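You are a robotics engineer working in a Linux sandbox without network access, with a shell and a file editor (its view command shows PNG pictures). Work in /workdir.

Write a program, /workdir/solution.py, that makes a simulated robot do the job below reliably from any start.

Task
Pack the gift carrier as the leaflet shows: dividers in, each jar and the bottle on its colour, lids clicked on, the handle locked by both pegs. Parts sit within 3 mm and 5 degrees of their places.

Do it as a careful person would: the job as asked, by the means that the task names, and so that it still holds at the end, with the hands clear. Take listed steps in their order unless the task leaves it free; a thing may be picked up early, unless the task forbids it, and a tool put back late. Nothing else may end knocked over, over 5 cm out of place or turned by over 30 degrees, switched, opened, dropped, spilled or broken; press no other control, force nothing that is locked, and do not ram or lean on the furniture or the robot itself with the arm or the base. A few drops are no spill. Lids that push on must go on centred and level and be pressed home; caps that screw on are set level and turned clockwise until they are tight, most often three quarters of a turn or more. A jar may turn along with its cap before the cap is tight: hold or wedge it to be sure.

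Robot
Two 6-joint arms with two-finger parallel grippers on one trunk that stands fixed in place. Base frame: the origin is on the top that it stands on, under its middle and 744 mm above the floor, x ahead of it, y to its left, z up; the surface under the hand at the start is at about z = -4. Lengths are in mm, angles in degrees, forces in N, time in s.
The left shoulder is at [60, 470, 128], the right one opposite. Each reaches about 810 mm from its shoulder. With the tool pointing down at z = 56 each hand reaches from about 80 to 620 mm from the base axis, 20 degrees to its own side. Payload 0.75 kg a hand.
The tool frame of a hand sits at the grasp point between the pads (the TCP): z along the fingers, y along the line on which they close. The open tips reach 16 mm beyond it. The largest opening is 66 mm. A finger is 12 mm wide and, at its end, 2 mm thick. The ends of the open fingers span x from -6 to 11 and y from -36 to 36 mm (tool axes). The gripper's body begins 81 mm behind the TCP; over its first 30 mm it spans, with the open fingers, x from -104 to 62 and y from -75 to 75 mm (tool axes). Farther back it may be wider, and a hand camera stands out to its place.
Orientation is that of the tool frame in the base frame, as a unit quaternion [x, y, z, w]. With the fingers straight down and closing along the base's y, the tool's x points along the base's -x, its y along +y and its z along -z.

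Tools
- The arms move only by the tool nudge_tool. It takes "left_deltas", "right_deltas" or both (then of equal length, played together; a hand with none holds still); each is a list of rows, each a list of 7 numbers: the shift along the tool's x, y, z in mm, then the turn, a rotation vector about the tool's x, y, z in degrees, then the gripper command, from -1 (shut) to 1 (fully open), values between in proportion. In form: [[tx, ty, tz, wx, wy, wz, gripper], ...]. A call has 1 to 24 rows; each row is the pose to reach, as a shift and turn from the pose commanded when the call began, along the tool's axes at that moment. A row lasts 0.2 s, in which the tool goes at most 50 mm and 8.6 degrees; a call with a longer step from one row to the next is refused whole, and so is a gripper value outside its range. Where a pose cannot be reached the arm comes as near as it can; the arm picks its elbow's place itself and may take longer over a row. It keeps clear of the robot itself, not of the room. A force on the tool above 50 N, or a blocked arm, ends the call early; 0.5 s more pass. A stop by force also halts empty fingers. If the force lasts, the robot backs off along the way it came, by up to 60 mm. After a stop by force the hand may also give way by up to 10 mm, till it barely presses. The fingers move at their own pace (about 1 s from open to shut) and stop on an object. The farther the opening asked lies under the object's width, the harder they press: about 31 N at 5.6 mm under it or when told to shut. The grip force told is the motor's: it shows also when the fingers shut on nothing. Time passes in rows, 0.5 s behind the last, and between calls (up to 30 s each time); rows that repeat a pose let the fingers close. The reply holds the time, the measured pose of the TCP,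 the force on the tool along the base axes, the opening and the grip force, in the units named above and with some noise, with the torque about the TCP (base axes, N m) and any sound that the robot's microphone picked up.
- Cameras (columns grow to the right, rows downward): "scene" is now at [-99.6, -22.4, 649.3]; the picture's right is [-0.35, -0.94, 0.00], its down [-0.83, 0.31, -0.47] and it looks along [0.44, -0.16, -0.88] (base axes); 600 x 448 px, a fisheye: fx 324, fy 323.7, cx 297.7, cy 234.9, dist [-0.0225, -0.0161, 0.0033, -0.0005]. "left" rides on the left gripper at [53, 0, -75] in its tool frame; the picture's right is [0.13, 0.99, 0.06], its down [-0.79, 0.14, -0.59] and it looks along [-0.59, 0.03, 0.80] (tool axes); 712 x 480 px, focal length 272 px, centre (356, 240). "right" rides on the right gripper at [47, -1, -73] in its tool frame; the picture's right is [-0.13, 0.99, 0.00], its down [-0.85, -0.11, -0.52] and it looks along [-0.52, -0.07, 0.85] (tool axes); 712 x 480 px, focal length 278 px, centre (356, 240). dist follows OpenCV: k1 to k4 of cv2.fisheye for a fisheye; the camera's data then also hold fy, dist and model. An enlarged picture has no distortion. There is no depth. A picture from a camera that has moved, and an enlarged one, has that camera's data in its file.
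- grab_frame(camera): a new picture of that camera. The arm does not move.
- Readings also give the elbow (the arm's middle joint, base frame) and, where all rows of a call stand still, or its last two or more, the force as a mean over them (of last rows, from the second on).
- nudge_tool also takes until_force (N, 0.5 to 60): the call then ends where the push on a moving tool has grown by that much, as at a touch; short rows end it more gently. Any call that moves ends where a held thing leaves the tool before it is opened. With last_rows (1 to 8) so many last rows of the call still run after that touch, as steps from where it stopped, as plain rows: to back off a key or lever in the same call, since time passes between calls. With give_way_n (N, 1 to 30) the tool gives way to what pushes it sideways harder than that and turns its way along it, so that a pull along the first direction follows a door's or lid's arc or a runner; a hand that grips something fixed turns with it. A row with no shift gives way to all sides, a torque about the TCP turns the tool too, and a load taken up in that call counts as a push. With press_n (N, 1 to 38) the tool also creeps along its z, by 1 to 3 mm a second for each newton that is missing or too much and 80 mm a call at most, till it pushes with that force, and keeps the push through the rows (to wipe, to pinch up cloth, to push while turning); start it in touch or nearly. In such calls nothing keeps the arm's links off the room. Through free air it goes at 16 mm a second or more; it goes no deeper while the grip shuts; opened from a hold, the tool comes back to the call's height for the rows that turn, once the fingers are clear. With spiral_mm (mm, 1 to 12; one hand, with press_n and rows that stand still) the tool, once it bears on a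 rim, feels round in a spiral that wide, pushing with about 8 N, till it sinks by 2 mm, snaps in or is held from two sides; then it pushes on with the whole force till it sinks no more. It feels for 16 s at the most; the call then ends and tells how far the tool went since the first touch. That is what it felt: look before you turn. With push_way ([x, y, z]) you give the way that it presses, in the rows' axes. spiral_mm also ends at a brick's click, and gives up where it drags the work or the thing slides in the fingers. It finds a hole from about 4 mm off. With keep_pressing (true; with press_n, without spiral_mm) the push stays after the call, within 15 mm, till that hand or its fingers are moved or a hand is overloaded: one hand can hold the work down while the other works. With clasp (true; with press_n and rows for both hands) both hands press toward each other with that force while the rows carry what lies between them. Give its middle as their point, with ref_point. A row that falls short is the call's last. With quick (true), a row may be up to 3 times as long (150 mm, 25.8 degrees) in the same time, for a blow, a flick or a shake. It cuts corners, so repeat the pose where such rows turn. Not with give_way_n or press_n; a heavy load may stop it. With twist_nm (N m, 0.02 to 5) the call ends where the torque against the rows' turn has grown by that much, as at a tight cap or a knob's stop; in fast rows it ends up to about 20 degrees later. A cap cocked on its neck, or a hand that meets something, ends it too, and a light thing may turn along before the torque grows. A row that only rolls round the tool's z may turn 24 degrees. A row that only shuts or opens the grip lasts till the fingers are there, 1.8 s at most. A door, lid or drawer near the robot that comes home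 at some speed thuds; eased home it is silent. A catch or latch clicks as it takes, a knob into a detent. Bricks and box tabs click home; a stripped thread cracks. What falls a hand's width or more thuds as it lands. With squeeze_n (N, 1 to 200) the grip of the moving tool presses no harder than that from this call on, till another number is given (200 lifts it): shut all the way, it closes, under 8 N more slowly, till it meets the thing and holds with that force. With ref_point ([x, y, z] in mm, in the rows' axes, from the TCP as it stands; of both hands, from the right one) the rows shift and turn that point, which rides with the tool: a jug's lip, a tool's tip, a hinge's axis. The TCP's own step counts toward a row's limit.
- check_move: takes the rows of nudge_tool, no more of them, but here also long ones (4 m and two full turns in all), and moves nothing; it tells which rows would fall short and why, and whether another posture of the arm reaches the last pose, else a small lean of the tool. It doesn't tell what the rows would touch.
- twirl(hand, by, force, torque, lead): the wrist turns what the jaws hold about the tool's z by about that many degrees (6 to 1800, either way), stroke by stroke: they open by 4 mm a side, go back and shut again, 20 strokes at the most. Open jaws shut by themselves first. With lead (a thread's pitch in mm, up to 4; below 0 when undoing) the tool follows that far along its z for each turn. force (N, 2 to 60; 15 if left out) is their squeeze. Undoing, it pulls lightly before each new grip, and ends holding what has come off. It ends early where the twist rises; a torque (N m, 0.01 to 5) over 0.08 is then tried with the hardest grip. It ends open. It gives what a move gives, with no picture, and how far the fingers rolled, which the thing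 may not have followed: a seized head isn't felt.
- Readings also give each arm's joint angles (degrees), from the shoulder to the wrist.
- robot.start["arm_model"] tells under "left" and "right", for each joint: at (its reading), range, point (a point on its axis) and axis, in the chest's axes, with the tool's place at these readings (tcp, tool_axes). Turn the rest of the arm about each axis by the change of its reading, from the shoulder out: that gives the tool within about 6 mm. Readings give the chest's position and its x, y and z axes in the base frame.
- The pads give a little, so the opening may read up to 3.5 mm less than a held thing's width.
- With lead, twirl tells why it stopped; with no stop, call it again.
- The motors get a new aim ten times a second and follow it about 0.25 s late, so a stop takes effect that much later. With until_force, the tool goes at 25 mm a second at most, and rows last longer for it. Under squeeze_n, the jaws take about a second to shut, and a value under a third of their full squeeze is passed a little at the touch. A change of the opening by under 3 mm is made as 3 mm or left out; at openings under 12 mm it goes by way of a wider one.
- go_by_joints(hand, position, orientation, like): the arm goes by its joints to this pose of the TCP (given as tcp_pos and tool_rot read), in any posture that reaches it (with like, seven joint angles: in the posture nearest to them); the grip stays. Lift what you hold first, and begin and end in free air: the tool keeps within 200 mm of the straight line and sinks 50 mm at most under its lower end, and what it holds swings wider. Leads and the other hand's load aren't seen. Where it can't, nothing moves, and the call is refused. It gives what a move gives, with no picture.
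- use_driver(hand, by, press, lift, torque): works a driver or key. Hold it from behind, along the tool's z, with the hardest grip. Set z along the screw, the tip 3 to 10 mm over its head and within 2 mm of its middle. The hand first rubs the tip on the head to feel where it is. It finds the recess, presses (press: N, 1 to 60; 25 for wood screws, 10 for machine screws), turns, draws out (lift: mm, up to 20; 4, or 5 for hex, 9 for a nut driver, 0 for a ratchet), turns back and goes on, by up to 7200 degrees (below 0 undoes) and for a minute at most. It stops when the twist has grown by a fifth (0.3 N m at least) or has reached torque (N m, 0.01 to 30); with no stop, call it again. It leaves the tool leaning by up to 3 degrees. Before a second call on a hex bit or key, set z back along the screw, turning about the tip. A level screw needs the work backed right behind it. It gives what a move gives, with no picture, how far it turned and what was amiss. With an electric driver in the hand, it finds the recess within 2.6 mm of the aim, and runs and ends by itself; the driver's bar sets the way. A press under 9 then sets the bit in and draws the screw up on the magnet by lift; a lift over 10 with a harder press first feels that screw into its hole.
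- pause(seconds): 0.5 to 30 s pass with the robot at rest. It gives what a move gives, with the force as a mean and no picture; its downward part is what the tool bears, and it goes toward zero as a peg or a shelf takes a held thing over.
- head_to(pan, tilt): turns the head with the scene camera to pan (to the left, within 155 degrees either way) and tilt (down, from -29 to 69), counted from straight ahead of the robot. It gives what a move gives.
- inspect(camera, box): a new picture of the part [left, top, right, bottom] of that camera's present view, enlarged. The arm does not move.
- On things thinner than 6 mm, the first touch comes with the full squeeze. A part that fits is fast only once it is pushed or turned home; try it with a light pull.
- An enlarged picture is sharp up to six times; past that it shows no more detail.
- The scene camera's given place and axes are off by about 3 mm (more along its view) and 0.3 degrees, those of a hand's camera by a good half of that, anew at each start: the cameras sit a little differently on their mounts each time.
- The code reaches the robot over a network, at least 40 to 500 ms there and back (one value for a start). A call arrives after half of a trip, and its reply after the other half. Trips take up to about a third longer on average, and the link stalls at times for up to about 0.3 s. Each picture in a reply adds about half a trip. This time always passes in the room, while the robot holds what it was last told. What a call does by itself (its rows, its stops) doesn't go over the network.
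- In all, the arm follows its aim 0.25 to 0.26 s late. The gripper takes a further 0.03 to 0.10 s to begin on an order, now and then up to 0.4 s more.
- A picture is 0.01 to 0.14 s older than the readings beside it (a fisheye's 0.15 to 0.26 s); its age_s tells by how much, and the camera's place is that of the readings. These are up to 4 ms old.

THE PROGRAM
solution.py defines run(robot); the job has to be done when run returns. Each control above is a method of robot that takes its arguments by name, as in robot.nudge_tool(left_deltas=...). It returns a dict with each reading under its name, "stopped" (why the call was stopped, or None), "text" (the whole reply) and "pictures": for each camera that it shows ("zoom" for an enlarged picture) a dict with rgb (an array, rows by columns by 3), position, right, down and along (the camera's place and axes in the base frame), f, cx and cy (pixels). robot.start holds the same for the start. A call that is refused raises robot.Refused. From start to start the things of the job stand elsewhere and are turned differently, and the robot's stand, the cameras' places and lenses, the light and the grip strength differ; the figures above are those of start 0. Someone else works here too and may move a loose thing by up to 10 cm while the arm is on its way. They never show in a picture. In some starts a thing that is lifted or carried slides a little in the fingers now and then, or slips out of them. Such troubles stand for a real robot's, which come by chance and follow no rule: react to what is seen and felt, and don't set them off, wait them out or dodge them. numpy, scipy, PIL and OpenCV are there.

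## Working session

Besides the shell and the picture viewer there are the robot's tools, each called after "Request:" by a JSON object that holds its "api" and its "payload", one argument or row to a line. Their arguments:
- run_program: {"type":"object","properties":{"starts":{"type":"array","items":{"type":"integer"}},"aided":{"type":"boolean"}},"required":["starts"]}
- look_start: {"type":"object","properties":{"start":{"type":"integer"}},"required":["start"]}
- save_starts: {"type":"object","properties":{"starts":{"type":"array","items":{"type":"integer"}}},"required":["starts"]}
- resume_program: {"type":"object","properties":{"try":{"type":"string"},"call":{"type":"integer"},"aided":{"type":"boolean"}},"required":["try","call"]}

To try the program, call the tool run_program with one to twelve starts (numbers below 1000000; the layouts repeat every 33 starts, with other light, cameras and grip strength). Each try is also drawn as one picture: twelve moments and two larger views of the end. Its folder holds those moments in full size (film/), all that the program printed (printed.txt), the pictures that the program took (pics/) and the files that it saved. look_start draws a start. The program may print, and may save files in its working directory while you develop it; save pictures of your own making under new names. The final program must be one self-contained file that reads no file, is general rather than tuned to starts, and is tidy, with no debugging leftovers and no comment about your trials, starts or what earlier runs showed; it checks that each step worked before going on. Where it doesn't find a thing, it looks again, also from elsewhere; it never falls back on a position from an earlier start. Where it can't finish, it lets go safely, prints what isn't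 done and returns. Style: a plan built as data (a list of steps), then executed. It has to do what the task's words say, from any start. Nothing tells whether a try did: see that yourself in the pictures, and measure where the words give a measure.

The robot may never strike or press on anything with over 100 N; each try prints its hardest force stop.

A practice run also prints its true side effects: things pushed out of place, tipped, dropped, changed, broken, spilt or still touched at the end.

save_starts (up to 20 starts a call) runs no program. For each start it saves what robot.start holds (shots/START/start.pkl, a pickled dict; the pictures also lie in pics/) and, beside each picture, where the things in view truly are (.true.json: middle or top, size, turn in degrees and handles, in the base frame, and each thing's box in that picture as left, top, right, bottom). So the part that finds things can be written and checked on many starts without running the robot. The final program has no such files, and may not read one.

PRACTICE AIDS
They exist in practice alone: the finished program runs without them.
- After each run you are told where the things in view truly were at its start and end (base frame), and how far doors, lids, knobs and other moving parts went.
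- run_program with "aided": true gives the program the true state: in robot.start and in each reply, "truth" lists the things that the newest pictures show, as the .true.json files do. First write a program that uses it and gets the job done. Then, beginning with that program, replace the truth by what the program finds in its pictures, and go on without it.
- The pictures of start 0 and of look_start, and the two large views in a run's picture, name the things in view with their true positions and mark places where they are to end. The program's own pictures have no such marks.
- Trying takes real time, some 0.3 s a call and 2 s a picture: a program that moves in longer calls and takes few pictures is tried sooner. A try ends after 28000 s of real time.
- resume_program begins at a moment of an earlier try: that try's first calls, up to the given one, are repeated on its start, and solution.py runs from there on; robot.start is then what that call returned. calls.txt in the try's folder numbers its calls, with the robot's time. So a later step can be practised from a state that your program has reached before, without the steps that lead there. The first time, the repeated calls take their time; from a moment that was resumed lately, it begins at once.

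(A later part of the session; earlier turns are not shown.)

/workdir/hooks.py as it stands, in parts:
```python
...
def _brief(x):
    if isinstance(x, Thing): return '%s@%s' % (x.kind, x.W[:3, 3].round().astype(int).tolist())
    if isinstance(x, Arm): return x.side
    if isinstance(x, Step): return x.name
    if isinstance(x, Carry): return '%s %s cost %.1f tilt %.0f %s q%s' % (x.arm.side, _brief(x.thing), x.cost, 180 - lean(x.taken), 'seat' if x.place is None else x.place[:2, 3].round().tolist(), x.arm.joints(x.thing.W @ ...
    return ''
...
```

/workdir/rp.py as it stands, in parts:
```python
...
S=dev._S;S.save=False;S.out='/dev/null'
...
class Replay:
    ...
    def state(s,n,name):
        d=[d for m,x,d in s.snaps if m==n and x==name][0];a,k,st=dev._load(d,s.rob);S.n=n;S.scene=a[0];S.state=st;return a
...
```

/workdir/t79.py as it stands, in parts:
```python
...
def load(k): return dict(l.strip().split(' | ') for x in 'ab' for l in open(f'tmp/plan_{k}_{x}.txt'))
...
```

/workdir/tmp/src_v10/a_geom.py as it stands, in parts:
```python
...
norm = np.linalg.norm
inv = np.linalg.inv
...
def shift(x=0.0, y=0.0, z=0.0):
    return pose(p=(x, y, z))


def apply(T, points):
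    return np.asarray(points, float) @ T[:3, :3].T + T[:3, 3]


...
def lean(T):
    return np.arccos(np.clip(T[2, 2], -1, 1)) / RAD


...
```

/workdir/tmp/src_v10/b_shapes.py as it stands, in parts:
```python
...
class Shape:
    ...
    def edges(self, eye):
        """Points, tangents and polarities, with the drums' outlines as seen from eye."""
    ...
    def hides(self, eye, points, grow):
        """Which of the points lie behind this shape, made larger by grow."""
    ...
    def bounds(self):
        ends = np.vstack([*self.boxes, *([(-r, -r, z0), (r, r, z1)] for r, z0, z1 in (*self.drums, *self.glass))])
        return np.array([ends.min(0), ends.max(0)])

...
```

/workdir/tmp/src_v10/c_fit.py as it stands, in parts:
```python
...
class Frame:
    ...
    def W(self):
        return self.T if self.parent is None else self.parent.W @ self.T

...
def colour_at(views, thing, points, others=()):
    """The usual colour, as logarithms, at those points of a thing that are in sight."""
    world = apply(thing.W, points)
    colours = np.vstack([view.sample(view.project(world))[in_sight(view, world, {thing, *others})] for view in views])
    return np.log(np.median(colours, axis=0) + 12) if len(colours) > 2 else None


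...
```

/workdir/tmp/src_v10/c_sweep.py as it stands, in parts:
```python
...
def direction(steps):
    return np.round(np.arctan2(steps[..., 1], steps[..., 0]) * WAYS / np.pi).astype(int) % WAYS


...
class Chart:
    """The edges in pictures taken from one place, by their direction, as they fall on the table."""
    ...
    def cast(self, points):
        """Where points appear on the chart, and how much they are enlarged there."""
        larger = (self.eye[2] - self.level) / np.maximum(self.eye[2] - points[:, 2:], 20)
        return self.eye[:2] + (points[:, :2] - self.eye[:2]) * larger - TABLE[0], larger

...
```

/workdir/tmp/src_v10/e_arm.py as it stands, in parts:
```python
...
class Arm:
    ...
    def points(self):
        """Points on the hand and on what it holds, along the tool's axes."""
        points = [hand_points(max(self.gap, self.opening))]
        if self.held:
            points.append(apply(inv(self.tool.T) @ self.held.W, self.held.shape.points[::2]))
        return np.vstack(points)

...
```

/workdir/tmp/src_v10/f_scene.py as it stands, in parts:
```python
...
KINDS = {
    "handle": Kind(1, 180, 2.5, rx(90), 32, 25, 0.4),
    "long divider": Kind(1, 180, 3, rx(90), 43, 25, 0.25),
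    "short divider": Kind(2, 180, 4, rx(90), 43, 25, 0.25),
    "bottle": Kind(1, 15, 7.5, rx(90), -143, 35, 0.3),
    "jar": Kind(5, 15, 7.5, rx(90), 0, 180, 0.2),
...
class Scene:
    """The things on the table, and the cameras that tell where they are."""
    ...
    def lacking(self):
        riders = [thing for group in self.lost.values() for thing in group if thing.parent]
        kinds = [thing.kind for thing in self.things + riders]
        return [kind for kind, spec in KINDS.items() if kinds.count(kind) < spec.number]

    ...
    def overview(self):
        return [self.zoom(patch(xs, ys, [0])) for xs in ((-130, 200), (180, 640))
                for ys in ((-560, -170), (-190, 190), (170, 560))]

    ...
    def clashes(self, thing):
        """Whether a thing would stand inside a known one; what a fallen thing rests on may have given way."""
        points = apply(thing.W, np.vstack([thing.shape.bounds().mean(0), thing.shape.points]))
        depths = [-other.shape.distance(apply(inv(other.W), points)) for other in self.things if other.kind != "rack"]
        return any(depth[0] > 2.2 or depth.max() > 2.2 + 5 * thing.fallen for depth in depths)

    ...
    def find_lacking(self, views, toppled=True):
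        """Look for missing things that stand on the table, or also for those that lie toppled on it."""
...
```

```bash
cd /workdir && cat src/c_sweep.py; cat > t319.py <<'EOF'
from rp import *
R=Replay('065_start319')
for src in ('065','064'):
    a=R.state(49,'perform');sc=a[0]
    if src=='064':
        fs=[f'runs/064_start319/pics/{n:03d}_zoom.png' for n in (56,58,59,60,61,62)]
        for n,f in zip(range(44,50),fs): R.files[n]=f
    S.n=43
    views=sc.overview()
    sc.things=[t for t in sc.things if t.kind not in KINDS and t.kind!='rack']
    old=Scene.admit
    def admit(s,c,least=.85):
        for m,t in sorted(c,key=lambda e:-e[0]):
            if 'divider' in t.kind or t.kind=='handle': print('   ',t.kind,'%.2f'%m,t.W[:3,3].round(),'lean %.0f'%lean(t.W),'hue %.0f'%t.hue, colour_at(views,t,t.shape.paint,s.things)-s.white)
        return old(s,c,least)
    Scene.admit=admit
    sc.find_lacking(views,toppled=False)
    Scene.admit=old
    print(src,[dev._brief(t) for t in sc.things if 'div' in t.kind])
EOF
./py t319.py; python3 mont.py tmp/m.png 3 0.6 runs/064_start319/pics/0{62,61,60,59,58,56}_zoom.png
```

```text
# ---------------------------------------------------------------- sweeping the table for a shape

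TABLE = np.array([[-140.0, -620.0], [720.0, 620.0]])
WAYS = 12


def edges_in(rgb):
    """Strength and doubled angle of the edge at each pixel."""
    colour = cv2.GaussianBlur(np.log(rgb + 20), (0, 0), 0.7)
    colour = 2 * colour - colour.mean(2, keepdims=True)
    gx, gy = (cv2.Sobel(colour, -1, *order) / 4 for order in ((0, 1), (1, 0)))
    power = (gx ** 2 + gy ** 2).mean(2)
    return np.array([power / (power + 0.13 ** 2), np.arctan2(2 * (gx * gy).sum(2), (gx ** 2 - gy ** 2).sum(2))])


def by_direction(edges, reach):
    """For each direction: where an edge that runs that way, rather than across it, is within reach pixels."""
    strength, angle = edges
    near = cv2.getStructuringElement(cv2.MORPH_ELLIPSE, (2 * reach + 1,) * 2)
    maps = np.array([cv2.dilate(strength * np.maximum(-np.cos(angle - 2 * np.pi * k / WAYS), 0) ** 3, near)
                     for k in range(WAYS)])
    maps[:, [0, -1]] = maps[:, :, [0, -1]] = 0
    return maps - 0.6 * np.roll(maps, WAYS // 2, axis=0)


def direction(steps):
    return np.round(np.arctan2(steps[..., 1], steps[..., 0]) * WAYS / np.pi).astype(int) % WAYS


def distinct(ranked, count):
    """The first of these scores and poses, leaving out poses that are much like an earlier one."""
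    best = []
    for score, T in ranked:
        if all(norm(T[:3, 3] - B[:3, 3]) > 8 or norm(T[:3, :3] - B[:3, :3]) > 0.5 for _, B in best):
            best.append((score, T))
            if len(best) == count:
                break
    return best


class Chart:
    """The edges in pictures taken from one place, by their direction, as they fall on the table."""

    def __init__(self, views, level):
        self.views, self.level, self.eye = views, level, views[0].frame.W[:3, 3]
        x, y = np.meshgrid(*(np.arange(*span) for span in TABLE.T), indexing="ij")
        ground = np.stack([x, y, np.full(x.shape, level)], -1)
        edges = np.zeros((2, *x.shape), np.float32)
        for view in views:
            uv = view.project(ground)
            seen = cv2.erode(view.shows(uv).astype(np.uint8), np.ones((5, 5))) > 0
            edges[:, seen] = edges_in(view.sample(uv))[:, seen]
        self.maps = by_direction(edges, 2)

    def cast(self, points):
        """Where points appear on the chart, and how much they are enlarged there."""
        larger = (self.eye[2] - self.level) / np.maximum(self.eye[2] - points[:, 2:], 20)
        return self.eye[:2] + (points[:, :2] - self.eye[:2]) * larger - TABLE[0], larger

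    def erase(self, thing):
        """Take the edges of a known thing off the chart."""
        mask = np.zeros(self.maps.shape[1:], np.uint8)
        for block in thing.shape.blocks():
            at = self.cast(apply(thing.W, block))[0][:, ::-1].round().astype(np.int32)
            cv2.fillConvexPoly(mask, cv2.convexHull(at), 1)
        self.maps[:, cv2.dilate(mask, np.ones((7, 7))) > 0] = 0.25

    def sweep(self, shape, rests, count, cell=160, step=3):
        """The likeliest poses of a shape that lies on the table in one of the given ways."""
        found, moves = [], np.arange(-cell / 2, cell / 2, step)
        _, rows, columns = self.maps.shape
        busy = self.maps.max(0) > 0.5
        middles = [TABLE[0] + (i, j) + cell / 2
                   for i in range(0, rows - cell, cell) for j in range(60, columns - cell, cell)
                   if busy[i:i + cell + 30, j - 20:j + cell + 20].sum() > 300]
        for middle, rest in itertools.product(middles, rests):
            T = shift(*middle, self.level) @ rest
            eye = apply(inv(T), self.eye)
            points, tangents, _ = shape.edges(eye)
            some = np.linspace(0, len(points) - 1, 110).astype(int)
            some = some[~shape.hides(eye, points[some], -0.25)]
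            at, larger = self.cast(apply(T, points[some]))
            way = direction(self.cast(apply(T, points[some] + tangents[some]))[0] - at)
            i = np.clip(at[:, :1] + larger * moves + 0.5, 0, rows - 1).astype(int) + rows * way[:, None]
            j = np.clip(at[:, 1:] + larger * moves + 0.5, 0, columns - 1).astype(int)
            score = self.maps.take(columns * i[:, :, None] + j[:, None]).mean(0)
            for a, b in np.argwhere((score >= cv2.dilate(score, np.ones((7, 7)))) & (score > 0.38)):
                found.append((score[a, b], moves[[a, b]], T))
        found.sort(key=lambda entry: -entry[0])
        return distinct(((score, shift(*move) @ T) for score, move, T in found), count)


def turned(period, step, rest=np.eye(4)):
    return [pose(rz(a)) @ rest for a in np.arange(0, period, step)]


# ---------------------------------------------------------------- hunting for a shape in any attitude

def unexplained(view, things):
    """The edges in a view, at half its size, with those of known things weakened."""
    known = view.mask.copy()
    for thing in things:
        points, tangents, _ = visible_edges(view, thing, things)
        ends = np.stack([view.project(points + way * tangents) for way in (-4, 4)], 1)
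        cv2.polylines(known, list(ends.round().astype(np.int32)), False, 1, 7)
    edges = edges_in(view.soft[::2, ::2].transpose(1, 0, 2))
    edges[0] *= 1 - 0.7 * known[::2, ::2].T
    return edges


def support(view, maps, outline, poses):
    """For each pose: how well the edges in a view match an outline (points, tangents and outward directions)."""
    points, tangents, outward = outline.astype(np.float32)
    C = (inv(view.frame.W) @ poses).astype(np.float32)
    c, along = (np.tensordot(C[:, :3, :3], vectors, (2, 1)).transpose(0, 2, 1) for vectors in (points, tangents))
    c = c + C[:, None, :3, 3]
    flat = c[..., :2] / np.maximum(c[..., 2:], 1)
    u, v = (np.clip((view.f * flat[..., i] + view.centre[i] + 1) / 2, 0, maps.shape[i + 1] - 1).astype(int)
            for i in (0, 1))
    to_eye = -unit((C[:, :3, 3:] * C[:, :3, :3]).sum(1))
    facing = to_eye @ outward.T > -0.7 * np.sqrt(abs(1 - (to_eye @ tangents.T) ** 2))
    return (maps[direction(along[..., :2] - flat * along[..., 2:]), u, v] * facing).sum(1) / (facing.sum(1) + 1)


def twists(x):
    T = np.tile(np.eye(4), (len(x), 1, 1))
    T[:, :3, :3], T[:, :3, 3] = Rotation.from_rotvec(x[:, 3:] * RAD).as_matrix(), x[:, :3]
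    return T


def hunt(views, things, shape, poses, rng):
    """Breed, from many guesses, the poses in which a shape best explains what the known things do not."""
    edges = [unexplained(view, things) for view in views]
    some = np.linspace(0, len(shape.points) - 1, 60).astype(int)
    points, around = shape.points[some], patch(*[(-1.5, 0, 1.5)] * 3)
    outward = unit(np.transpose([shape.distance(points + step) for step in around]) @ around)
    outline, middle = np.array([points, shape.tangents[some], outward]), shift(*points.mean(0))
    stride = np.append(np.ones(3), 1 / RAD / np.sqrt(points.var(0).sum() - points.var(0)))
    poses = poses[:, None]
    for reach, keep in ((5, 1500), (4, 800), (4, 400), (3, 200), (2, 120), (2, 80), (1, 60), (1, 60)):
        scores = 0
        for view, each in zip(views, edges):
            maps = ndimage.gaussian_filter(by_direction(each, reach), (0, reach / 2, reach / 2))
            scores += np.concatenate([support(view, maps, outline, part)
                                      for part in np.array_split(poses.reshape(-1, 4, 4), len(poses) // 1000 + 30)])
        scores = scores.reshape(len(poses), -1) / len(views)
        best = np.argsort(-scores.max(1))[:keep]
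        scores, parents = scores.max(1)[best], poses[best, scores.argmax(1)[best]]
        changes = rng.normal(size=(40, 6)) * stride * np.linspace(0, reach, 40)[:, None]
        poses = parents[:, None] @ (middle @ twists(changes) @ inv(middle))
    return distinct(zip(scores, parents), 12)


    handle 1.11 [438.00 243.00  -4.00] lean 0 hue 40 [-0.69 -1.07 -1.76]
    handle 0.81 [432.00 241.00  -3.00] lean 0 hue 38 [-0.72 -0.97 -1.38]
    long divider 1.15 [279.00 313.00  -3.00] lean 0 hue 42 [-0.61 -0.81 -1.25]
    long divider 0.94 [ -73.00 -209.00    1.00] lean 0 hue 42 [-0.85 -0.97 -1.21]
    long divider 0.93 [ -73.00 -243.00   -1.00] lean 0 hue 36 [-0.88 -1.04 -1.28]
    long divider 0.89 [-75.00 201.00   0.00] lean 0 hue 47 [-0.89 -0.95 -1.17]
    long divider 0.87 [ -73.00 -188.00   -1.00] lean 0 hue 40 [-0.86 -0.98 -1.21]
    long divider 0.83 [ -73.00 -179.00    1.00] lean 0 hue 35 [-0.87 -1.02 -1.20]
    long divider 0.82 [-75.00 186.00  -1.00] lean 0 hue 47 [-0.89 -0.96 -1.20]
    long divider 0.81 [ -74.00 -137.00   -0.00] lean 0 hue 43 [-0.88 -0.98 -1.19]
    long divider 0.81 [-76.00 251.00  -0.00] lean 0 hue 37 [-0.92 -1.05 -1.26]
    long divider 0.79 [-75.00 221.00  -0.00] lean 0 hue 50 [-0.91 -0.97 -1.21]
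    long divider 0.77 [-75.00 232.00   1.00] lean 0 hue 38 [-0.91 -1.02 -1.21]
    short divider 1.11 [197.00 321.00  -3.00] lean 0 hue 42 [-0.66 -0.86 -1.30]
    short divider 1.10 [238.00 317.00  -3.00] lean 0 hue 43 [-0.65 -0.85 -1.31]
    short divider 1.08 [ -73.00 -176.00   -0.00] lean 0 hue 39 [-0.86 -0.98 -1.19]
    short divider 1.03 [ -73.00 -238.00   -1.00] lean 0 hue 42 [-0.88 -1.03 -1.36]
    short divider 1.00 [ -73.00 -226.00   -1.00] lean 0 hue 40 [-0.88 -1.04 -1.35]
    short divider 1.00 [-75.00 238.00  -1.00] lean 0 hue 38 [-0.91 -1.02 -1.20]
    short divider 0.98 [-75.00 216.00  -0.00] lean 0 hue 38 [-0.92 -1.03 -1.21]
    short divider 0.92 [-76.00 282.00  -1.00] lean 0 hue 37 [-0.93 -1.05 -1.23]
    short divider 0.91 [-76.00 256.00  -1.00] lean 0 hue 37 [-0.93 -1.05 -1.24]
    short divider 0.91 [ -74.00 -121.00    0.00] lean 0 hue 39 [-0.84 -0.97 -1.19]
    short divider 0.88 [-76.00 251.00   0.00] lean 0 hue 36 [-0.93 -1.05 -1.24]
065 ['long divider@[279, 313, -3]', 'short divider@[197, 321, -3]', 'short divider@[238, 317, -3]']
    handle 1.11 [438.00 243.00  -4.00] lean 0 hue 39 [-0.68 -1.07 -1.76]
    handle 0.81 [432.00 241.00  -3.00] lean 0 hue 38 [-0.72 -0.98 -1.39]
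    long divider 1.14 [279.00 312.00  -3.00] lean 0 hue 42 [-0.61 -0.81 -1.25]
    long divider 0.93 [ -73.00 -242.00    0.00] lean 0 hue 35 [-0.88 -1.05 -1.28]
    long divider 0.92 [ -73.00 -206.00   -0.00] lean 0 hue 38 [-0.85 -0.98 -1.20]
    long divider 0.90 [-75.00 202.00   1.00] lean 0 hue 46 [-0.90 -0.98 -1.19]
    long divider 0.86 [ -73.00 -188.00   -0.00] lean 0 hue 38 [-0.86 -0.99 -1.20]
    long divider 0.85 [ -73.00 -198.00   -0.00] lean 0 hue 43 [-0.87 -0.97 -1.21]
    long divider 0.84 [-75.00 187.00  -1.00] lean 0 hue 46 [-0.89 -0.97 -1.20]
    long divider 0.84 [ -73.00 -179.00    0.00] lean 0 hue 34 [-0.86 -1.02 -1.22]
    long divider 0.82 [ -74.00 -137.00    0.00] lean 0 hue 43 [-0.88 -0.97 -1.20]
    long divider 0.80 [-76.00 249.00  -1.00] lean 0 hue 40 [-0.92 -1.03 -1.23]
    long divider 0.77 [-75.00 233.00  -0.00] lean 0 hue 42 [-0.91 -1.01 -1.22]
    short divider 1.10 [197.00 321.00  -3.00] lean 0 hue 42 [-0.66 -0.86 -1.29]
    short divider 1.10 [ -73.00 -176.00    0.00] lean 0 hue 42 [-0.86 -0.96 -1.19]
    short divider 1.10 [238.00 317.00  -3.00] lean 0 hue 43 [-0.64 -0.85 -1.32]
    short divider 1.09 [ -73.00 -180.00   -1.00] lean 0 hue 38 [-0.86 -0.99 -1.20]
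    short divider 1.02 [ -73.00 -242.00   -1.00] lean 0 hue 40 [-0.87 -1.06 -1.43]
    short divider 1.01 [-75.00 194.00   1.00] lean 0 hue 41 [-0.90 -0.99 -1.18]
    short divider 1.00 [ -73.00 -226.00   -1.00] lean 0 hue 40 [-0.87 -1.04 -1.36]
    short divider 0.98 [ -73.00 -207.00   -1.00] lean 0 hue 37 [-0.87 -1.01 -1.24]
    short divider 0.97 [-75.00 220.00  -0.00] lean 0 hue 39 [-0.93 -1.04 -1.22]
    short divider 0.97 [ -73.00 -238.00    0.00] lean 0 hue 40 [-0.87 -1.04 -1.36]
    short divider 0.92 [-76.00 282.00  -1.00] lean 0 hue 41 [-0.93 -1.03 -1.24]
    short divider 0.89 [-76.00 256.00  -0.00] lean 0 hue 34 [-0.92 -1.06 -1.24]
064 ['long divider@[279, 312, -3]', 'short divider@[197, 321, -3]', 'short divider@[-73, -176, 0]']
```

View /workdir/tmp/m.png

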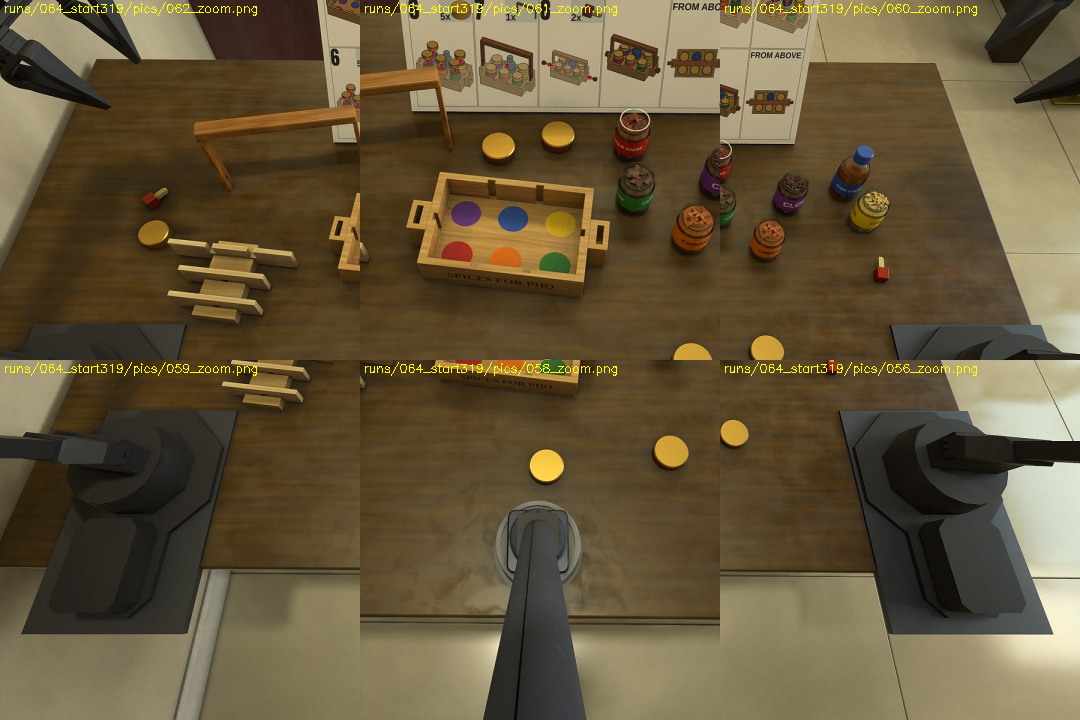

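```bash
cd /workdir && for d in runs/*; do if [ -f $d/snaps.pkl ]; then echo -n "$(basename $d) "; fi; done | fold -w 200; echo; nproc; cat src/c_fit.py | sed -n 60,219p; grep -n "divider" src/b_shapes.py
```

```text
011_start1 011_start4 012_start1 012_start3 012_start4 012_start9 014_start0 014_start11 014_start2 014_start5 014_start6 014_start7 016_start5 018_start5 019_start6 020_start10 020_start11 020_start1
2 020_start14 020_start15 020_start16 020_start17 020_start18 020_start2 020_start7 020_start8 021_start13 021_start18 022_start0 022_start1 022_start10 022_start12 022_start16 022_start19 022_start3 
022_start38 022_start39 022_start4 022_start40 022_start9 023_start16 023_start19 023_start39 024_start33 024_start34 024_start35 024_start36 024_start37 024_start41 024_start42 024_start44 024_start4
7 024_start52 025_start35 026_start35 027_start35 028_start42 029_start52 030_start47 031_start33 031_start34 031_start38 031_start39 031_start41 031_start43 031_start44 031_start45 031_start46 031_st
art48 032_start45 033_start39 034_start41 035_start38 036_start35 036_start36 036_start37 036_start40 036_start42 036_start43 036_start47 036_start49 036_start50 036_start51 036_start52 037_start50 03
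8_start35 039_start36 040_start52 041_start66 041_start67 041_start68 041_start69 041_start70 041_start71 041_start72 041_start73 041_start74 041_start75 042_start76 042_start77 042_start78 042_start7
9 042_start80 042_start81 042_start82 042_start83 042_start84 042_start85 044_start23 044_start25 044_start26 044_start27 046_start23 046_start25 046_start56 046_start58 047_start23 048_start53 048_st
art54 048_start55 048_start57 048_start59 048_start60 048_start61 048_start62 048_start89 048_start91 050_start100 050_start101 050_start102 050_start103 050_start104 050_start105 050_start106 050_sta
rt107 050_start108 050_start93 050_start99 051_start109 051_start110 051_start111 051_start112 051_start113 051_start114 051_start115 051_start116 051_start117 051_start118 053_start122 053_start124 0
53_start157 053_start190 053_start223 054_start122 054_start124 054_start157 054_start223 054_start58 054_start93 055_start157 055_start190 055_start223 055_start58 055_start89 058_start305 058_start3
10 062_start305 063_start305 065_start319 
2
        u, v = np.moveaxis(np.clip(uv + 0.5, 0, self.size - 1).astype(int), -1, 0)
        return inside & (self.mask[v, u] == 0)

    def sample(self, uv):
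        uv = np.asarray(uv, np.float32)
        grid = uv.reshape(len(uv), -1, 2)
        values = cv2.remap(self.soft, grid, None, cv2.INTER_LINEAR, borderMode=cv2.BORDER_REPLICATE)
        return values.reshape(*uv.shape[:-1], 3)


def visible_edges(view, thing, others):
    """World points, tangents and polarities of the edges of a thing that a view shows."""
    eye, W = view.frame.W[:3, 3], thing.W
    local_eye = apply(inv(W), eye)
    points, tangents, polarity = thing.shape.edges(local_eye)
    world, tangents = apply(W, points), tangents @ W[:3, :3].T
    across = norm(np.cross(tangents, unit(world - eye)), axis=1) > 0.25
    keep = np.flatnonzero(view.shows(view.project(world)) & across)
    keep = keep[~thing.shape.hides(local_eye, points[keep], -0.25)]
    for other in others:
        if other is not thing and len(keep):
            back = inv(other.W)
            grow = -0.25 if thing.chain()[-1] is other.chain()[-1] else 1.0
            keep = keep[~other.shape.hides(apply(back, eye), apply(back, world[keep]), grow)]
    return world[keep], tangents[keep], polarity[keep]


def in_sight(view, points, things):
    """Which of the points a view shows, with these things in the way."""
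    seen = view.shows(view.project(points))
    for thing in things:
        back = inv(thing.W)
        seen &= ~thing.shape.hides(apply(back, view.frame.W[:3, 3]), apply(back, points), -0.25)
    return seen


def colour_at(views, thing, points, others=()):
    """The usual colour, as logarithms, at those points of a thing that are in sight."""
    world = apply(thing.W, points)
    colours = np.vstack([view.sample(view.project(world))[in_sight(view, world, {thing, *others})] for view in views])
    return np.log(np.median(colours, axis=0) + 12) if len(colours) > 2 else None


class Probes:
    """Short search lines across the edges that things should have in a view."""

    def __init__(self, view, things, others, frames):
        found = [visible_edges(view, thing, others) for thing in things]
        self.view = view
        self.owner = np.concatenate([np.full(len(f[0]), i) for i, f in enumerate(found)])
        points, tangents, self.polarity = (np.concatenate(part) for part in zip(*found))
        self.uv = view.project(points)
        self.along = unit(view.project(points + 0.1 * tangents) - self.uv)
        self.normal = np.stack([self.along[:, 1], -self.along[:, 0]], 1)
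        camera = view.frame.W
        c = apply(inv(camera), points)
        slope = np.column_stack([self.normal, -(self.normal * c[:, :2]).sum(1) / c[:, 2]])
        slope = (slope * (view.f / c[:, 2:])) @ camera[:3, :3].T
        self.per_mm = norm(slope, axis=1)
        self.J = np.zeros((len(points), 6 * len(frames)))
        for k, frame in enumerate(frames):
            sign = np.array([frame in thing.chain() for thing in things], float) - (frame in view.frame.chain())
            W = frame.W
            turn = np.cross(points - W[:3, 3], slope) * RAD
            self.J[:, 6 * k:6 * k + 6] = sign[self.owner, None] * np.hstack([slope @ W[:3, :3], turn @ W[:3, :3]])

    def scan(self, reach):
        """Strength (0 to 1) and exact offset of the edges on each line, within reach pixels."""
        steps = np.arange(-reach - 2, reach + 3)
        if not len(self.uv):
            return np.zeros((2, 0, 2 * reach + 1))
        line = self.uv[:, None] + steps[:, None] * self.normal[:, None]
        colour = sum(self.view.sample(line + t * self.along[:, None]) for t in (-1.5, 0, 1.5)) / 3
        change = colour[:, 2:] - colour[:, :-2]
        level = (colour[:, 2:] + colour[:, :-2]) / 2 + 20
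        size = norm(change, axis=2)
        relative = change / level
        light = relative.mean(2)
        contrast = np.sqrt(light ** 2 + 4 * relative.var(2))[:, 1:-1]
        before, here, after = size[:, :-2], size[:, 1:-1], size[:, 2:]
        peak = (here > before) & (here >= after) & self.view.shows(line[:, 2:-2], 2)
        offset = steps[2:-2] + np.clip(0.5 * (after - before) / (2 * here - before - after + 1e-6), -0.5, 0.5)
        strength = peak * contrast ** 2 / (contrast ** 2 + 0.12 ** 2)
        strength *= np.where(light[:, 1:-1] * self.polarity[:, None] < 0, 0.3, 1.0)
        return strength, offset


def search(J, strength, prior, rng):
    """The change of pose, out of the prior's range, that brings most probes onto edges."""
    reach = strength.shape[1] // 2
    rows = np.arange(len(J))[:, None]
    root = np.linalg.cholesky(prior)
    A = J @ root
    gain, axes = np.linalg.eigh(A.T @ A / len(A))
    gain = np.sqrt(np.maximum(gain, 1e-9))
    blur = max(1.0, gain.max() / 3)
    pool, width = np.zeros((len(prior), 1)), 1.3 * np.ones_like(gain)
    while True:
        kernel = -0.5 * (np.arange(-int(3 * blur), int(3 * blur) + 1) / blur) ** 2
        soft = np.exp(ndimage.grey_dilation(np.log(strength + 1e-4), structure=kernel[None]))
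        soft[:, [0, -1]] = 0
        parents = pool[:, rng.integers(pool.shape[1], size=700)]
        pool = np.hstack([pool, parents + axes @ (width[:, None] * rng.normal(size=parents.shape))])
        at = np.clip(A @ pool + reach + 0.5, 0, 2 * reach).astype(int)
        score = soft[rows, at].mean(0) - 0.003 * (pool ** 2).sum(0)
        pool = pool[:, np.argsort(-score)[:20]]
        if blur <= 0.9:
            return root @ pool[:, 0]
        width = np.minimum(0.9 * blur / gain, 0.8)
        blur = max(0.9, 0.6 * blur)


def fit(views, things, priors, others=(), coarse=True):
    """Move the frames in priors (frame: covariance along its own axes) till the things' edges
    lie on the edges in the views. Gives the new covariances, and for each thing the share of
    its probes that found an edge and their number."""
    frames, rng = list(priors), np.random.default_rng(0)
    start = [frame.T.copy() for frame in frames]
    prior = block_diag(*priors.values())
    pull = inv(prior)
    others = list(dict.fromkeys([*things, *others]))

    def move(x):
        for k, frame in enumerate(frames):
            frame.T = frame.T @ twist(x[6 * k:6 * k + 6])

    for stage in ["search"] * coarse + [(2.0, 1.4, 1.0), (1.0, 0.8, 0.7, 0.7)]:
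        probes = [Probes(view, things, others, frames) for view in views]
        J = np.vstack([p.J for p in probes])
        if len(J) < 6:
            return dict(priors), {thing: (0.0, 0) for thing in things}
        if stage == "search":
            reach = int(np.clip(3 * np.sqrt(np.percentile(((J @ prior) * J).sum(1), 90)) + 3, 6, 70))
            strength = np.vstack([p.scan(reach)[0] for p in probes])
            some = rng.permutation(len(J))[:400]
            move(search(J[some], strength[some], prior, rng))
            continue
        strength, offset = (np.vstack(part) for part in zip(*(p.scan(7) for p in probes)))
        slack = np.hypot(1.0, 0.2 * np.concatenate([p.per_mm for p in probes]))
        gone = np.concatenate([between(T, frame.T) for T, frame in zip(start, frames)])
        x = np.zeros(len(prior))
        for sigma in stage:
            for _ in range(2):
                miss = (offset - (J @ x)[:, None]) / (sigma * slack[:, None])
                like = strength * np.exp(-0.5 * miss ** 2)
                total = like.sum(1) + 1e-9
                trust = total / (total + 0.12)
                weight = trust / slack ** 2
                H = J.T @ (J * weight[:, None]) + pull
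                x = np.linalg.solve(H, J.T @ (weight * (like * offset).sum(1) / total) - pull @ gone)
        move(x)
    owner = np.concatenate([p.owner for p in probes])
    counts = np.bincount(owner, minlength=len(things))
    telling = np.sqrt(((J @ inv(J.T @ J + pull)) * J).sum(1)) + 1e-6
    shares = np.bincount(owner, telling * trust, len(things)) / (np.bincount(owner, telling, len(things)) + 1e-12)
    after = inv(H)
    return ({frame: after[6 * k:6 * k + 6, 6 * k:6 * k + 6] for k, frame in enumerate(frames)},
            {thing: (shares[i], counts[i]) for i, thing in enumerate(things)})


178:def long_divider_shape():
188:def short_divider_shape():
301:SHAPES = {"carrier": carrier_shape(), "long divider": long_divider_shape(), "short divider": short_divider_shape(),
```

```bash
cd /workdir && sed -n 170,215p src/b_shapes.py; cat > tmargin.py <<'EOF'
from rp import *
import sys,pickle
part=int(sys.argv[1]); tag=sys.argv[2]
runs=sorted(os.path.basename(os.path.dirname(f)) for f in glob.glob('runs/0[3-9]*/snaps.pkl'))
runs=[r for r in runs if int(r[:3]) in (36,41,42,44,46,48,50,51,53,58,65)][part::2]
out=[]
def cscore(chart,shape,T):
    eye=apply(inv(T),chart.eye);points,tangents,_=shape.edges(eye)
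    some=np.linspace(0,len(points)-1,110).astype(int);some=some[~shape.hides(eye,points[some],-.25)]
    at,_=chart.cast(apply(T,points[some]));way=direction(chart.cast(apply(T,points[some]+tangents[some]))[0]-at)
    i,j=np.clip(at+.5,0,np.subtract(chart.maps.shape[1:],1)).astype(int).T
    v=chart.maps[way,i,j]
    al=abs(tangents[some][:,0])>.7
    return v.mean(),v[al].mean() if al.any() else 0,v[~al].mean() if (~al).any() else 0
for run in runs:
    try:
        R=Replay(run)
        n=[m for m,x,d in R.snaps if x=='perform'][0]
        if [R.R[k][0] for k in range(n-5,n+1)]!=['inspect']*6: print('skip',run);continue
        sc=R.state(n,'perform')[0]
    except Exception as e:
        print('ERR',run,repr(e));continue
    S.n=n-6
    views=sc.overview()
    real=[t for t in sc.things if t.kind in KINDS]
    sc.things=[t for t in sc.things if t.kind not in KINDS and t.kind!='rack'];sc.lost={}
    chart=Chart(views,sc.level)
    old=Scene.admit
    def admit(s,c,least=.85):
        for m,t in c:
            d=min([norm(t.W[:2,3]-r.W[:2,3]) for r in real if r.kind==t.kind] or [999])
            s2=type('X',(),{})();s2.things=real+s.things
            clash=Scene.clashes(s2,t)
            L=np.ptp(t.shape.bounds()[:,0])
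            out.append(dict(run=run,kind=t.kind,m=m,d=d,clash=clash,p=t.W[:3,3],s=cscore(chart,t.shape,t.W),slid=[cscore(chart,t.shape,t.W@shift(k*L))[0] for k in (-1,-.5,.5,1)]))
        return old(s,c,least)
    Scene.admit=admit
    sc.find_lacking(views,toppled=False)
    Scene.admit=old
    print(run,sc.lacking(),flush=True)
pickle.dump(out,open(f'tmp/margin_{tag}{part}.pkl','wb'))
EOF
(timeout 570 ./py tmargin.py 0 a > tmp/m0.txt 2>&1 &) ; timeout 570 ./py tmargin.py 1 a > tmp/m1.txt 2>&1; sleep 5; tail -n 50 tmp/m0.txt tmp/m1.txt | tr '\n' ';'
```

```text
        for x0, x1 in ((-96, -30 - groove), (groove - 30, 30 - groove), (30 + groove, 96)):
            s.box(x0, x1, 56 * k, 65 * k, 0, RIM)
        for m in (-1, 1):
            s.box(86 * k, 96 * k, groove * m, 65 * m, 0, RIM)
    s.paint = patch((-60, 0, 60), (-60, 60), [RIM])
    return s


def long_divider_shape():
    s = Shape(6)
    s.prism(mirrored([(90.45, 0), (90.45, 33.9), (34.8, 33.9), (34.8, 16.6), (25.2, 16.6), (25.2, 33.9)]), 3.9)
    s.box(-90.45, 90.45, -3.9, 3.9, 0, 16.6)
    for x0, x1 in ((-90.45, -34.8), (-25.2, 25.2), (34.8, 90.45)):
        s.box(x0, x1, -3.9, 3.9, 0, 33.9)
    s.paint = patch((-80, -60, -45, -15, 0, 15, 45, 60, 80), (-3.9, 3.9), [30])
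    return s


def short_divider_shape():
    s = Shape(5)
    s.prism(mirrored([(4.8, 17.3), (4.8, 0), (60.45, 0), (60.45, 33.9)]), 3.9)
    s.box(-60.45, 60.45, -3.9, 3.9, 17.3, 33.9)
    for k in (-1, 1):
        s.box(4.8 * k, 60.45 * k, -3.9, 3.9, 0, 33.9)
    s.paint = patch(range(-50, 60, 10), (-3.9, 3.9), [30])
    return s


def rack_shape():
    s = Shape(6)
    for y0, y1 in ((-57.2, -45), (-35, -5), (5, 35), (45, 57.2)):
        s.rectangle(-30, 30, y0, y1, 17.5)
        s.box(-30, 30, y0, y1, 0, 17.5)
    s.rectangle(-30, 30, -57.2, 57.2, 0, step=12)
    s.paint = patch((-20, 0, 20), (-51, -20, 20, 51), [17.5])
    return s


def jar_shape():
    s = Shape()
    for radius, z, n in ((22, 1.1, 16), (22.4, 17.2, 48), (22.4, 43.9, 48), (20.6, 46.9, 20), (18.6, 61.5, 20)):
        s.circle(radius, z, n=n)
    s.drum(22.4, 17.2, 43.9)
    for radius, z0, z1 in ((22, 0.5, 18), (20.6, 41, 46.9), (16, 44, 56)):
        s.drum(radius, z0, z1, flanks=False)
    s.glass = np.array([(22, 0, 48), (18.5, 0, 62)])
==> tmp/m0.txt <==;036_start35 [];036_start37 [];036_start42 [];036_start47 [];036_start50 [];036_start52 [];041_start67 [];041_start69 [];041_start71 [];041_start73 [];041_start75 [];042_start77 [];042_start79 [];042_start81 [];042_start83 [];042_start85 [];044_start25 [];044_start27 [];046_start25 [];046_start58 [];048_start54 [];048_start57 [];048_start60 [];048_start62 [];048_start91 [];050_start101 [];050_start103 [];050_start105 [];050_start107 [];050_start93 [];051_start109 [];051_start111 [];051_start113 [];051_start115 [];051_start117 [];053_start122 [];053_start157 [];053_start223 [];;==> tmp/m1.txt <==;036_start36 [];036_start40 [];036_start43 [];036_start49 [];036_start51 [];041_start66 [];041_start68 [];041_start70 [];041_start72 [];041_start74 [];042_start76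 [];042_start78 [];042_start80 [];042_start82 [];042_start84 [];044_start23 [];044_start26 [];046_start23 [];046_start56 [];048_start53 [];048_start55 [];048_start59 [];048_start61 [];048_start89 [];050_start100 [];050_start102 [];050_start104 [];050_start106 [];050_start108 [];050_start99 [];051_start110 [];051_start112 [];051_start114 [];051_start116 [];051_start118 [];053_start124 [];053_start190 [];058_start305 [];065_start319 [];
```

```bash
cd /workdir; ls -la tmp/margin_*; pgrep -af tmargin; cat > tm2.py <<'EOF'
import pickle,numpy as np,sys
np.set_printoptions(precision=2,suppress=True,linewidth=200)
tag=sys.argv[1]
D=sum((pickle.load(open(f'tmp/margin_{tag}{p}.pkl','rb')) for p in (0,1)),[])
for kind in sorted({d['kind'] for d in D}):
    real=[d for d in D if d['kind']==kind and d['d']<2.5]
    ph=[d for d in D if d['kind']==kind and not d['clash']]
    print(kind,'real',len(real),np.percentile([d['m'] for d in real],[0,5,50,100]),'phantom',len(ph),np.sort([d['m'] for d in ph])[::-1][:8])
    if 'div' in kind or kind=='handle':
        f=lambda d:[*d['s'],max(d['slid'][1:3])/d['s'][0],max(d['slid'][0],d['slid'][3])/d['s'][0]]
        print('  real',np.percentile([f(d) for d in real],[0,5,50,95,100],axis=0).T.round(2).tolist())
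        for d in sorted(ph,key=lambda d:-d['m'])[:14]: print('   ph',d['run'],'%.2f'%d['m'],d['p'].round(),np.array(f(d)))
    else:
        for d in sorted(ph,key=lambda d:-d['m'])[:3]: print('   ph',d['run'],'%.2f'%d['m'],d['p'].round())
EOF
python3 tm2.py a
```

```text
-rw-r--r-- 1 agent agent 195291 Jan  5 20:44 tmp/margin_a0.pkl
-rw-r--r-- 1 agent agent 208339 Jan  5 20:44 tmp/margin_a1.pkl
bottle real 78 [1.07 1.1  1.23 1.26] phantom 0 []
handle real 83 [0.88 1.05 1.14 1.24] phantom 107 [1.24 1.21 1.21 1.2  1.2  1.2  1.19 1.18]
  real [[0.63, 0.65, 0.71, 0.76, 0.81], [0.47, 0.64, 0.7, 0.76, 0.79], [0.59, 0.65, 0.72, 0.78, 0.81], [0.11, 0.16, 0.21, 0.27, 0.33], [0.17, 0.18, 0.25, 0.39, 0.46]]
   ph 036_start40 1.24 [404. 130. -10.] [0.81 0.79 0.81 0.19 0.32]
   ph 041_start73 1.21 [403. 129.  -9.] [0.74 0.73 0.75 0.18 0.31]
   ph 048_start91 1.21 [308. 194.  -7.] [0.76 0.78 0.75 0.23 0.21]
   ph 050_start99 1.20 [378. 133.  -4.] [0.75 0.75 0.75 0.25 0.22]
   ph 051_start110 1.20 [439. 202. -10.] [0.74 0.73 0.74 0.25 0.26]
   ph 053_start223 1.20 [307. 194.  -7.] [0.75 0.77 0.73 0.23 0.2 ]
   ph 042_start77 1.19 [439. 201. -10.] [0.74 0.74 0.74 0.26 0.23]
   ph 048_start53 1.18 [381. 193.  -6.] [0.78 0.76 0.79 0.27 0.18]
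   ph 053_start190 1.18 [308. 194.  -7.] [0.73 0.74 0.72 0.21 0.23]
   ph 050_start93 1.18 [382. 133.  -1.] [0.73 0.7  0.74 0.23 0.21]
   ph 053_start124 1.18 [307. 193.  -7.] [0.74 0.75 0.74 0.22 0.21]
   ph 046_start25 1.18 [307. 194.  -7.] [0.76 0.75 0.76 0.2  0.22]
   ph 044_start25 1.18 [307. 194.  -7.] [0.76 0.75 0.76 0.2  0.2 ]
   ph 050_start106 1.18 [403. 129.  -9.] [0.73 0.7  0.74 0.18 0.35]
jar real 395 [0.93 1.08 1.16 1.26] phantom 0 []
lid real 390 [0.88 1.06 1.19 1.27] phantom 0 []
long divider real 78 [1.05 1.09 1.15 1.19] phantom 21 [0.95 0.94 0.93 0.93 0.92 0.91 0.91 0.9 ]
  real [[0.6, 0.63, 0.68, 0.73, 0.73], [0.71, 0.73, 0.77, 0.81, 0.82], [0.41, 0.47, 0.55, 0.67, 0.73], [0.11, 0.14, 0.24, 0.42, 0.44], [0.09, 0.1, 0.14, 0.28, 0.5]]
   ph 050_start106 0.95 [ -71. -259.   -5.] [0.58 0.86 0.24 0.95 0.75]
   ph 065_start319 0.94 [ -73. -209.    1.] [0.55 0.88 0.15 0.91 0.63]
   ph 036_start40 0.93 [ -72. -261.  -10.] [0.6  0.87 0.28 0.92 0.69]
   ph 065_start319 0.93 [ -73. -243.   -1.] [0.57 0.86 0.23 0.98 0.64]
   ph 050_start106 0.92 [ -71. -216.   -6.] [0.56 0.88 0.18 0.99 0.49]
   ph 050_start106 0.91 [ -71. -245.   -7.] [0.56 0.86 0.21 1.   0.84]
   ph 050_start106 0.91 [ -71. -229.   -6.] [0.55 0.86 0.18 1.02 0.67]
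   ph 050_start106 0.90 [-71. 186.  -6.] [0.51 0.82 0.15 0.85 0.48]
   ph 036_start40 0.89 [-73. 188.  -7.] [0.52 0.84 0.16 0.88 0.46]
   ph 036_start40 0.89 [-73. 195.  -8.] [0.53 0.84 0.18 0.94 0.62]
   ph 065_start319 0.89 [-75. 201.   0.] [0.52 0.83 0.15 0.9  0.59]
   ph 065_start319 0.87 [ -73. -188.   -1.] [0.55 0.89 0.15 0.78 0.53]
   ph 053_start122 0.86 [349. 278.  -5.] [0.53 0.62 0.41 0.18 0.21]
   ph 065_start319 0.83 [ -73. -179.    1.] [0.55 0.89 0.15 0.81 0.57]
peg real 160 [0.99 1.04 1.15 1.27] phantom 125 [0.99 0.93 0.85 0.84 0.84 0.84 0.84 0.83]
   ph 042_start77 0.99 [346. 372. -11.]
   ph 051_start110 0.93 [346. 372. -11.]
   ph 051_start115 0.85 [358. 459.  -9.]
short divider real 161 [0.97 1.05 1.11 1.27] phantom 244 [1.27 1.26 1.24 1.21 1.21 1.2  1.2  1.2 ]
  real [[0.56, 0.61, 0.67, 0.8, 0.85], [0.67, 0.7, 0.76, 0.86, 0.89], [0.33, 0.4, 0.54, 0.69, 0.82], [0.26, 0.27, 0.38, 0.5, 0.56], [0.1, 0.11, 0.16, 0.27, 0.36]]
   ph 041_start73 1.27 [180. 318.  -8.] [0.85 0.89 0.8  0.51 0.27]
   ph 050_start106 1.26 [180. 318.  -8.] [0.85 0.87 0.82 0.51 0.3 ]
   ph 036_start40 1.24 [180. 319.  -8.] [0.84 0.88 0.78 0.53 0.3 ]
   ph 036_start40 1.21 [210. 297.  -8.] [0.82 0.84 0.77 0.52 0.19]
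   ph 041_start73 1.21 [210. 297.  -8.] [0.84 0.86 0.82 0.5  0.18]
   ph 053_start190 1.20 [137. 312.  -8.] [0.75 0.81 0.64 0.44 0.24]
   ph 053_start223 1.20 [137. 312.  -7.] [0.76 0.82 0.66 0.47 0.23]
   ph 044_start27 1.20 [224. 258.  -0.] [0.8  0.86 0.7  0.45 0.24]
   ph 048_start60 1.20 [225. 258.  -0.] [0.79 0.85 0.67 0.45 0.24]
   ph 041_start72 1.19 [ 48. 278.  -5.] [0.81 0.86 0.73 0.42 0.1 ]
   ph 042_start78 1.19 [ 97. 215.  -0.] [0.78 0.84 0.66 0.41 0.19]
   ph 036_start35 1.19 [116. 282.  -5.] [0.72 0.75 0.67 0.39 0.16]
   ph 046_start25 1.19 [136. 312.  -7.] [0.75 0.79 0.67 0.44 0.26]
   ph 050_start106 1.19 [210. 296.  -8.] [0.82 0.84 0.79 0.52 0.2 ]
```

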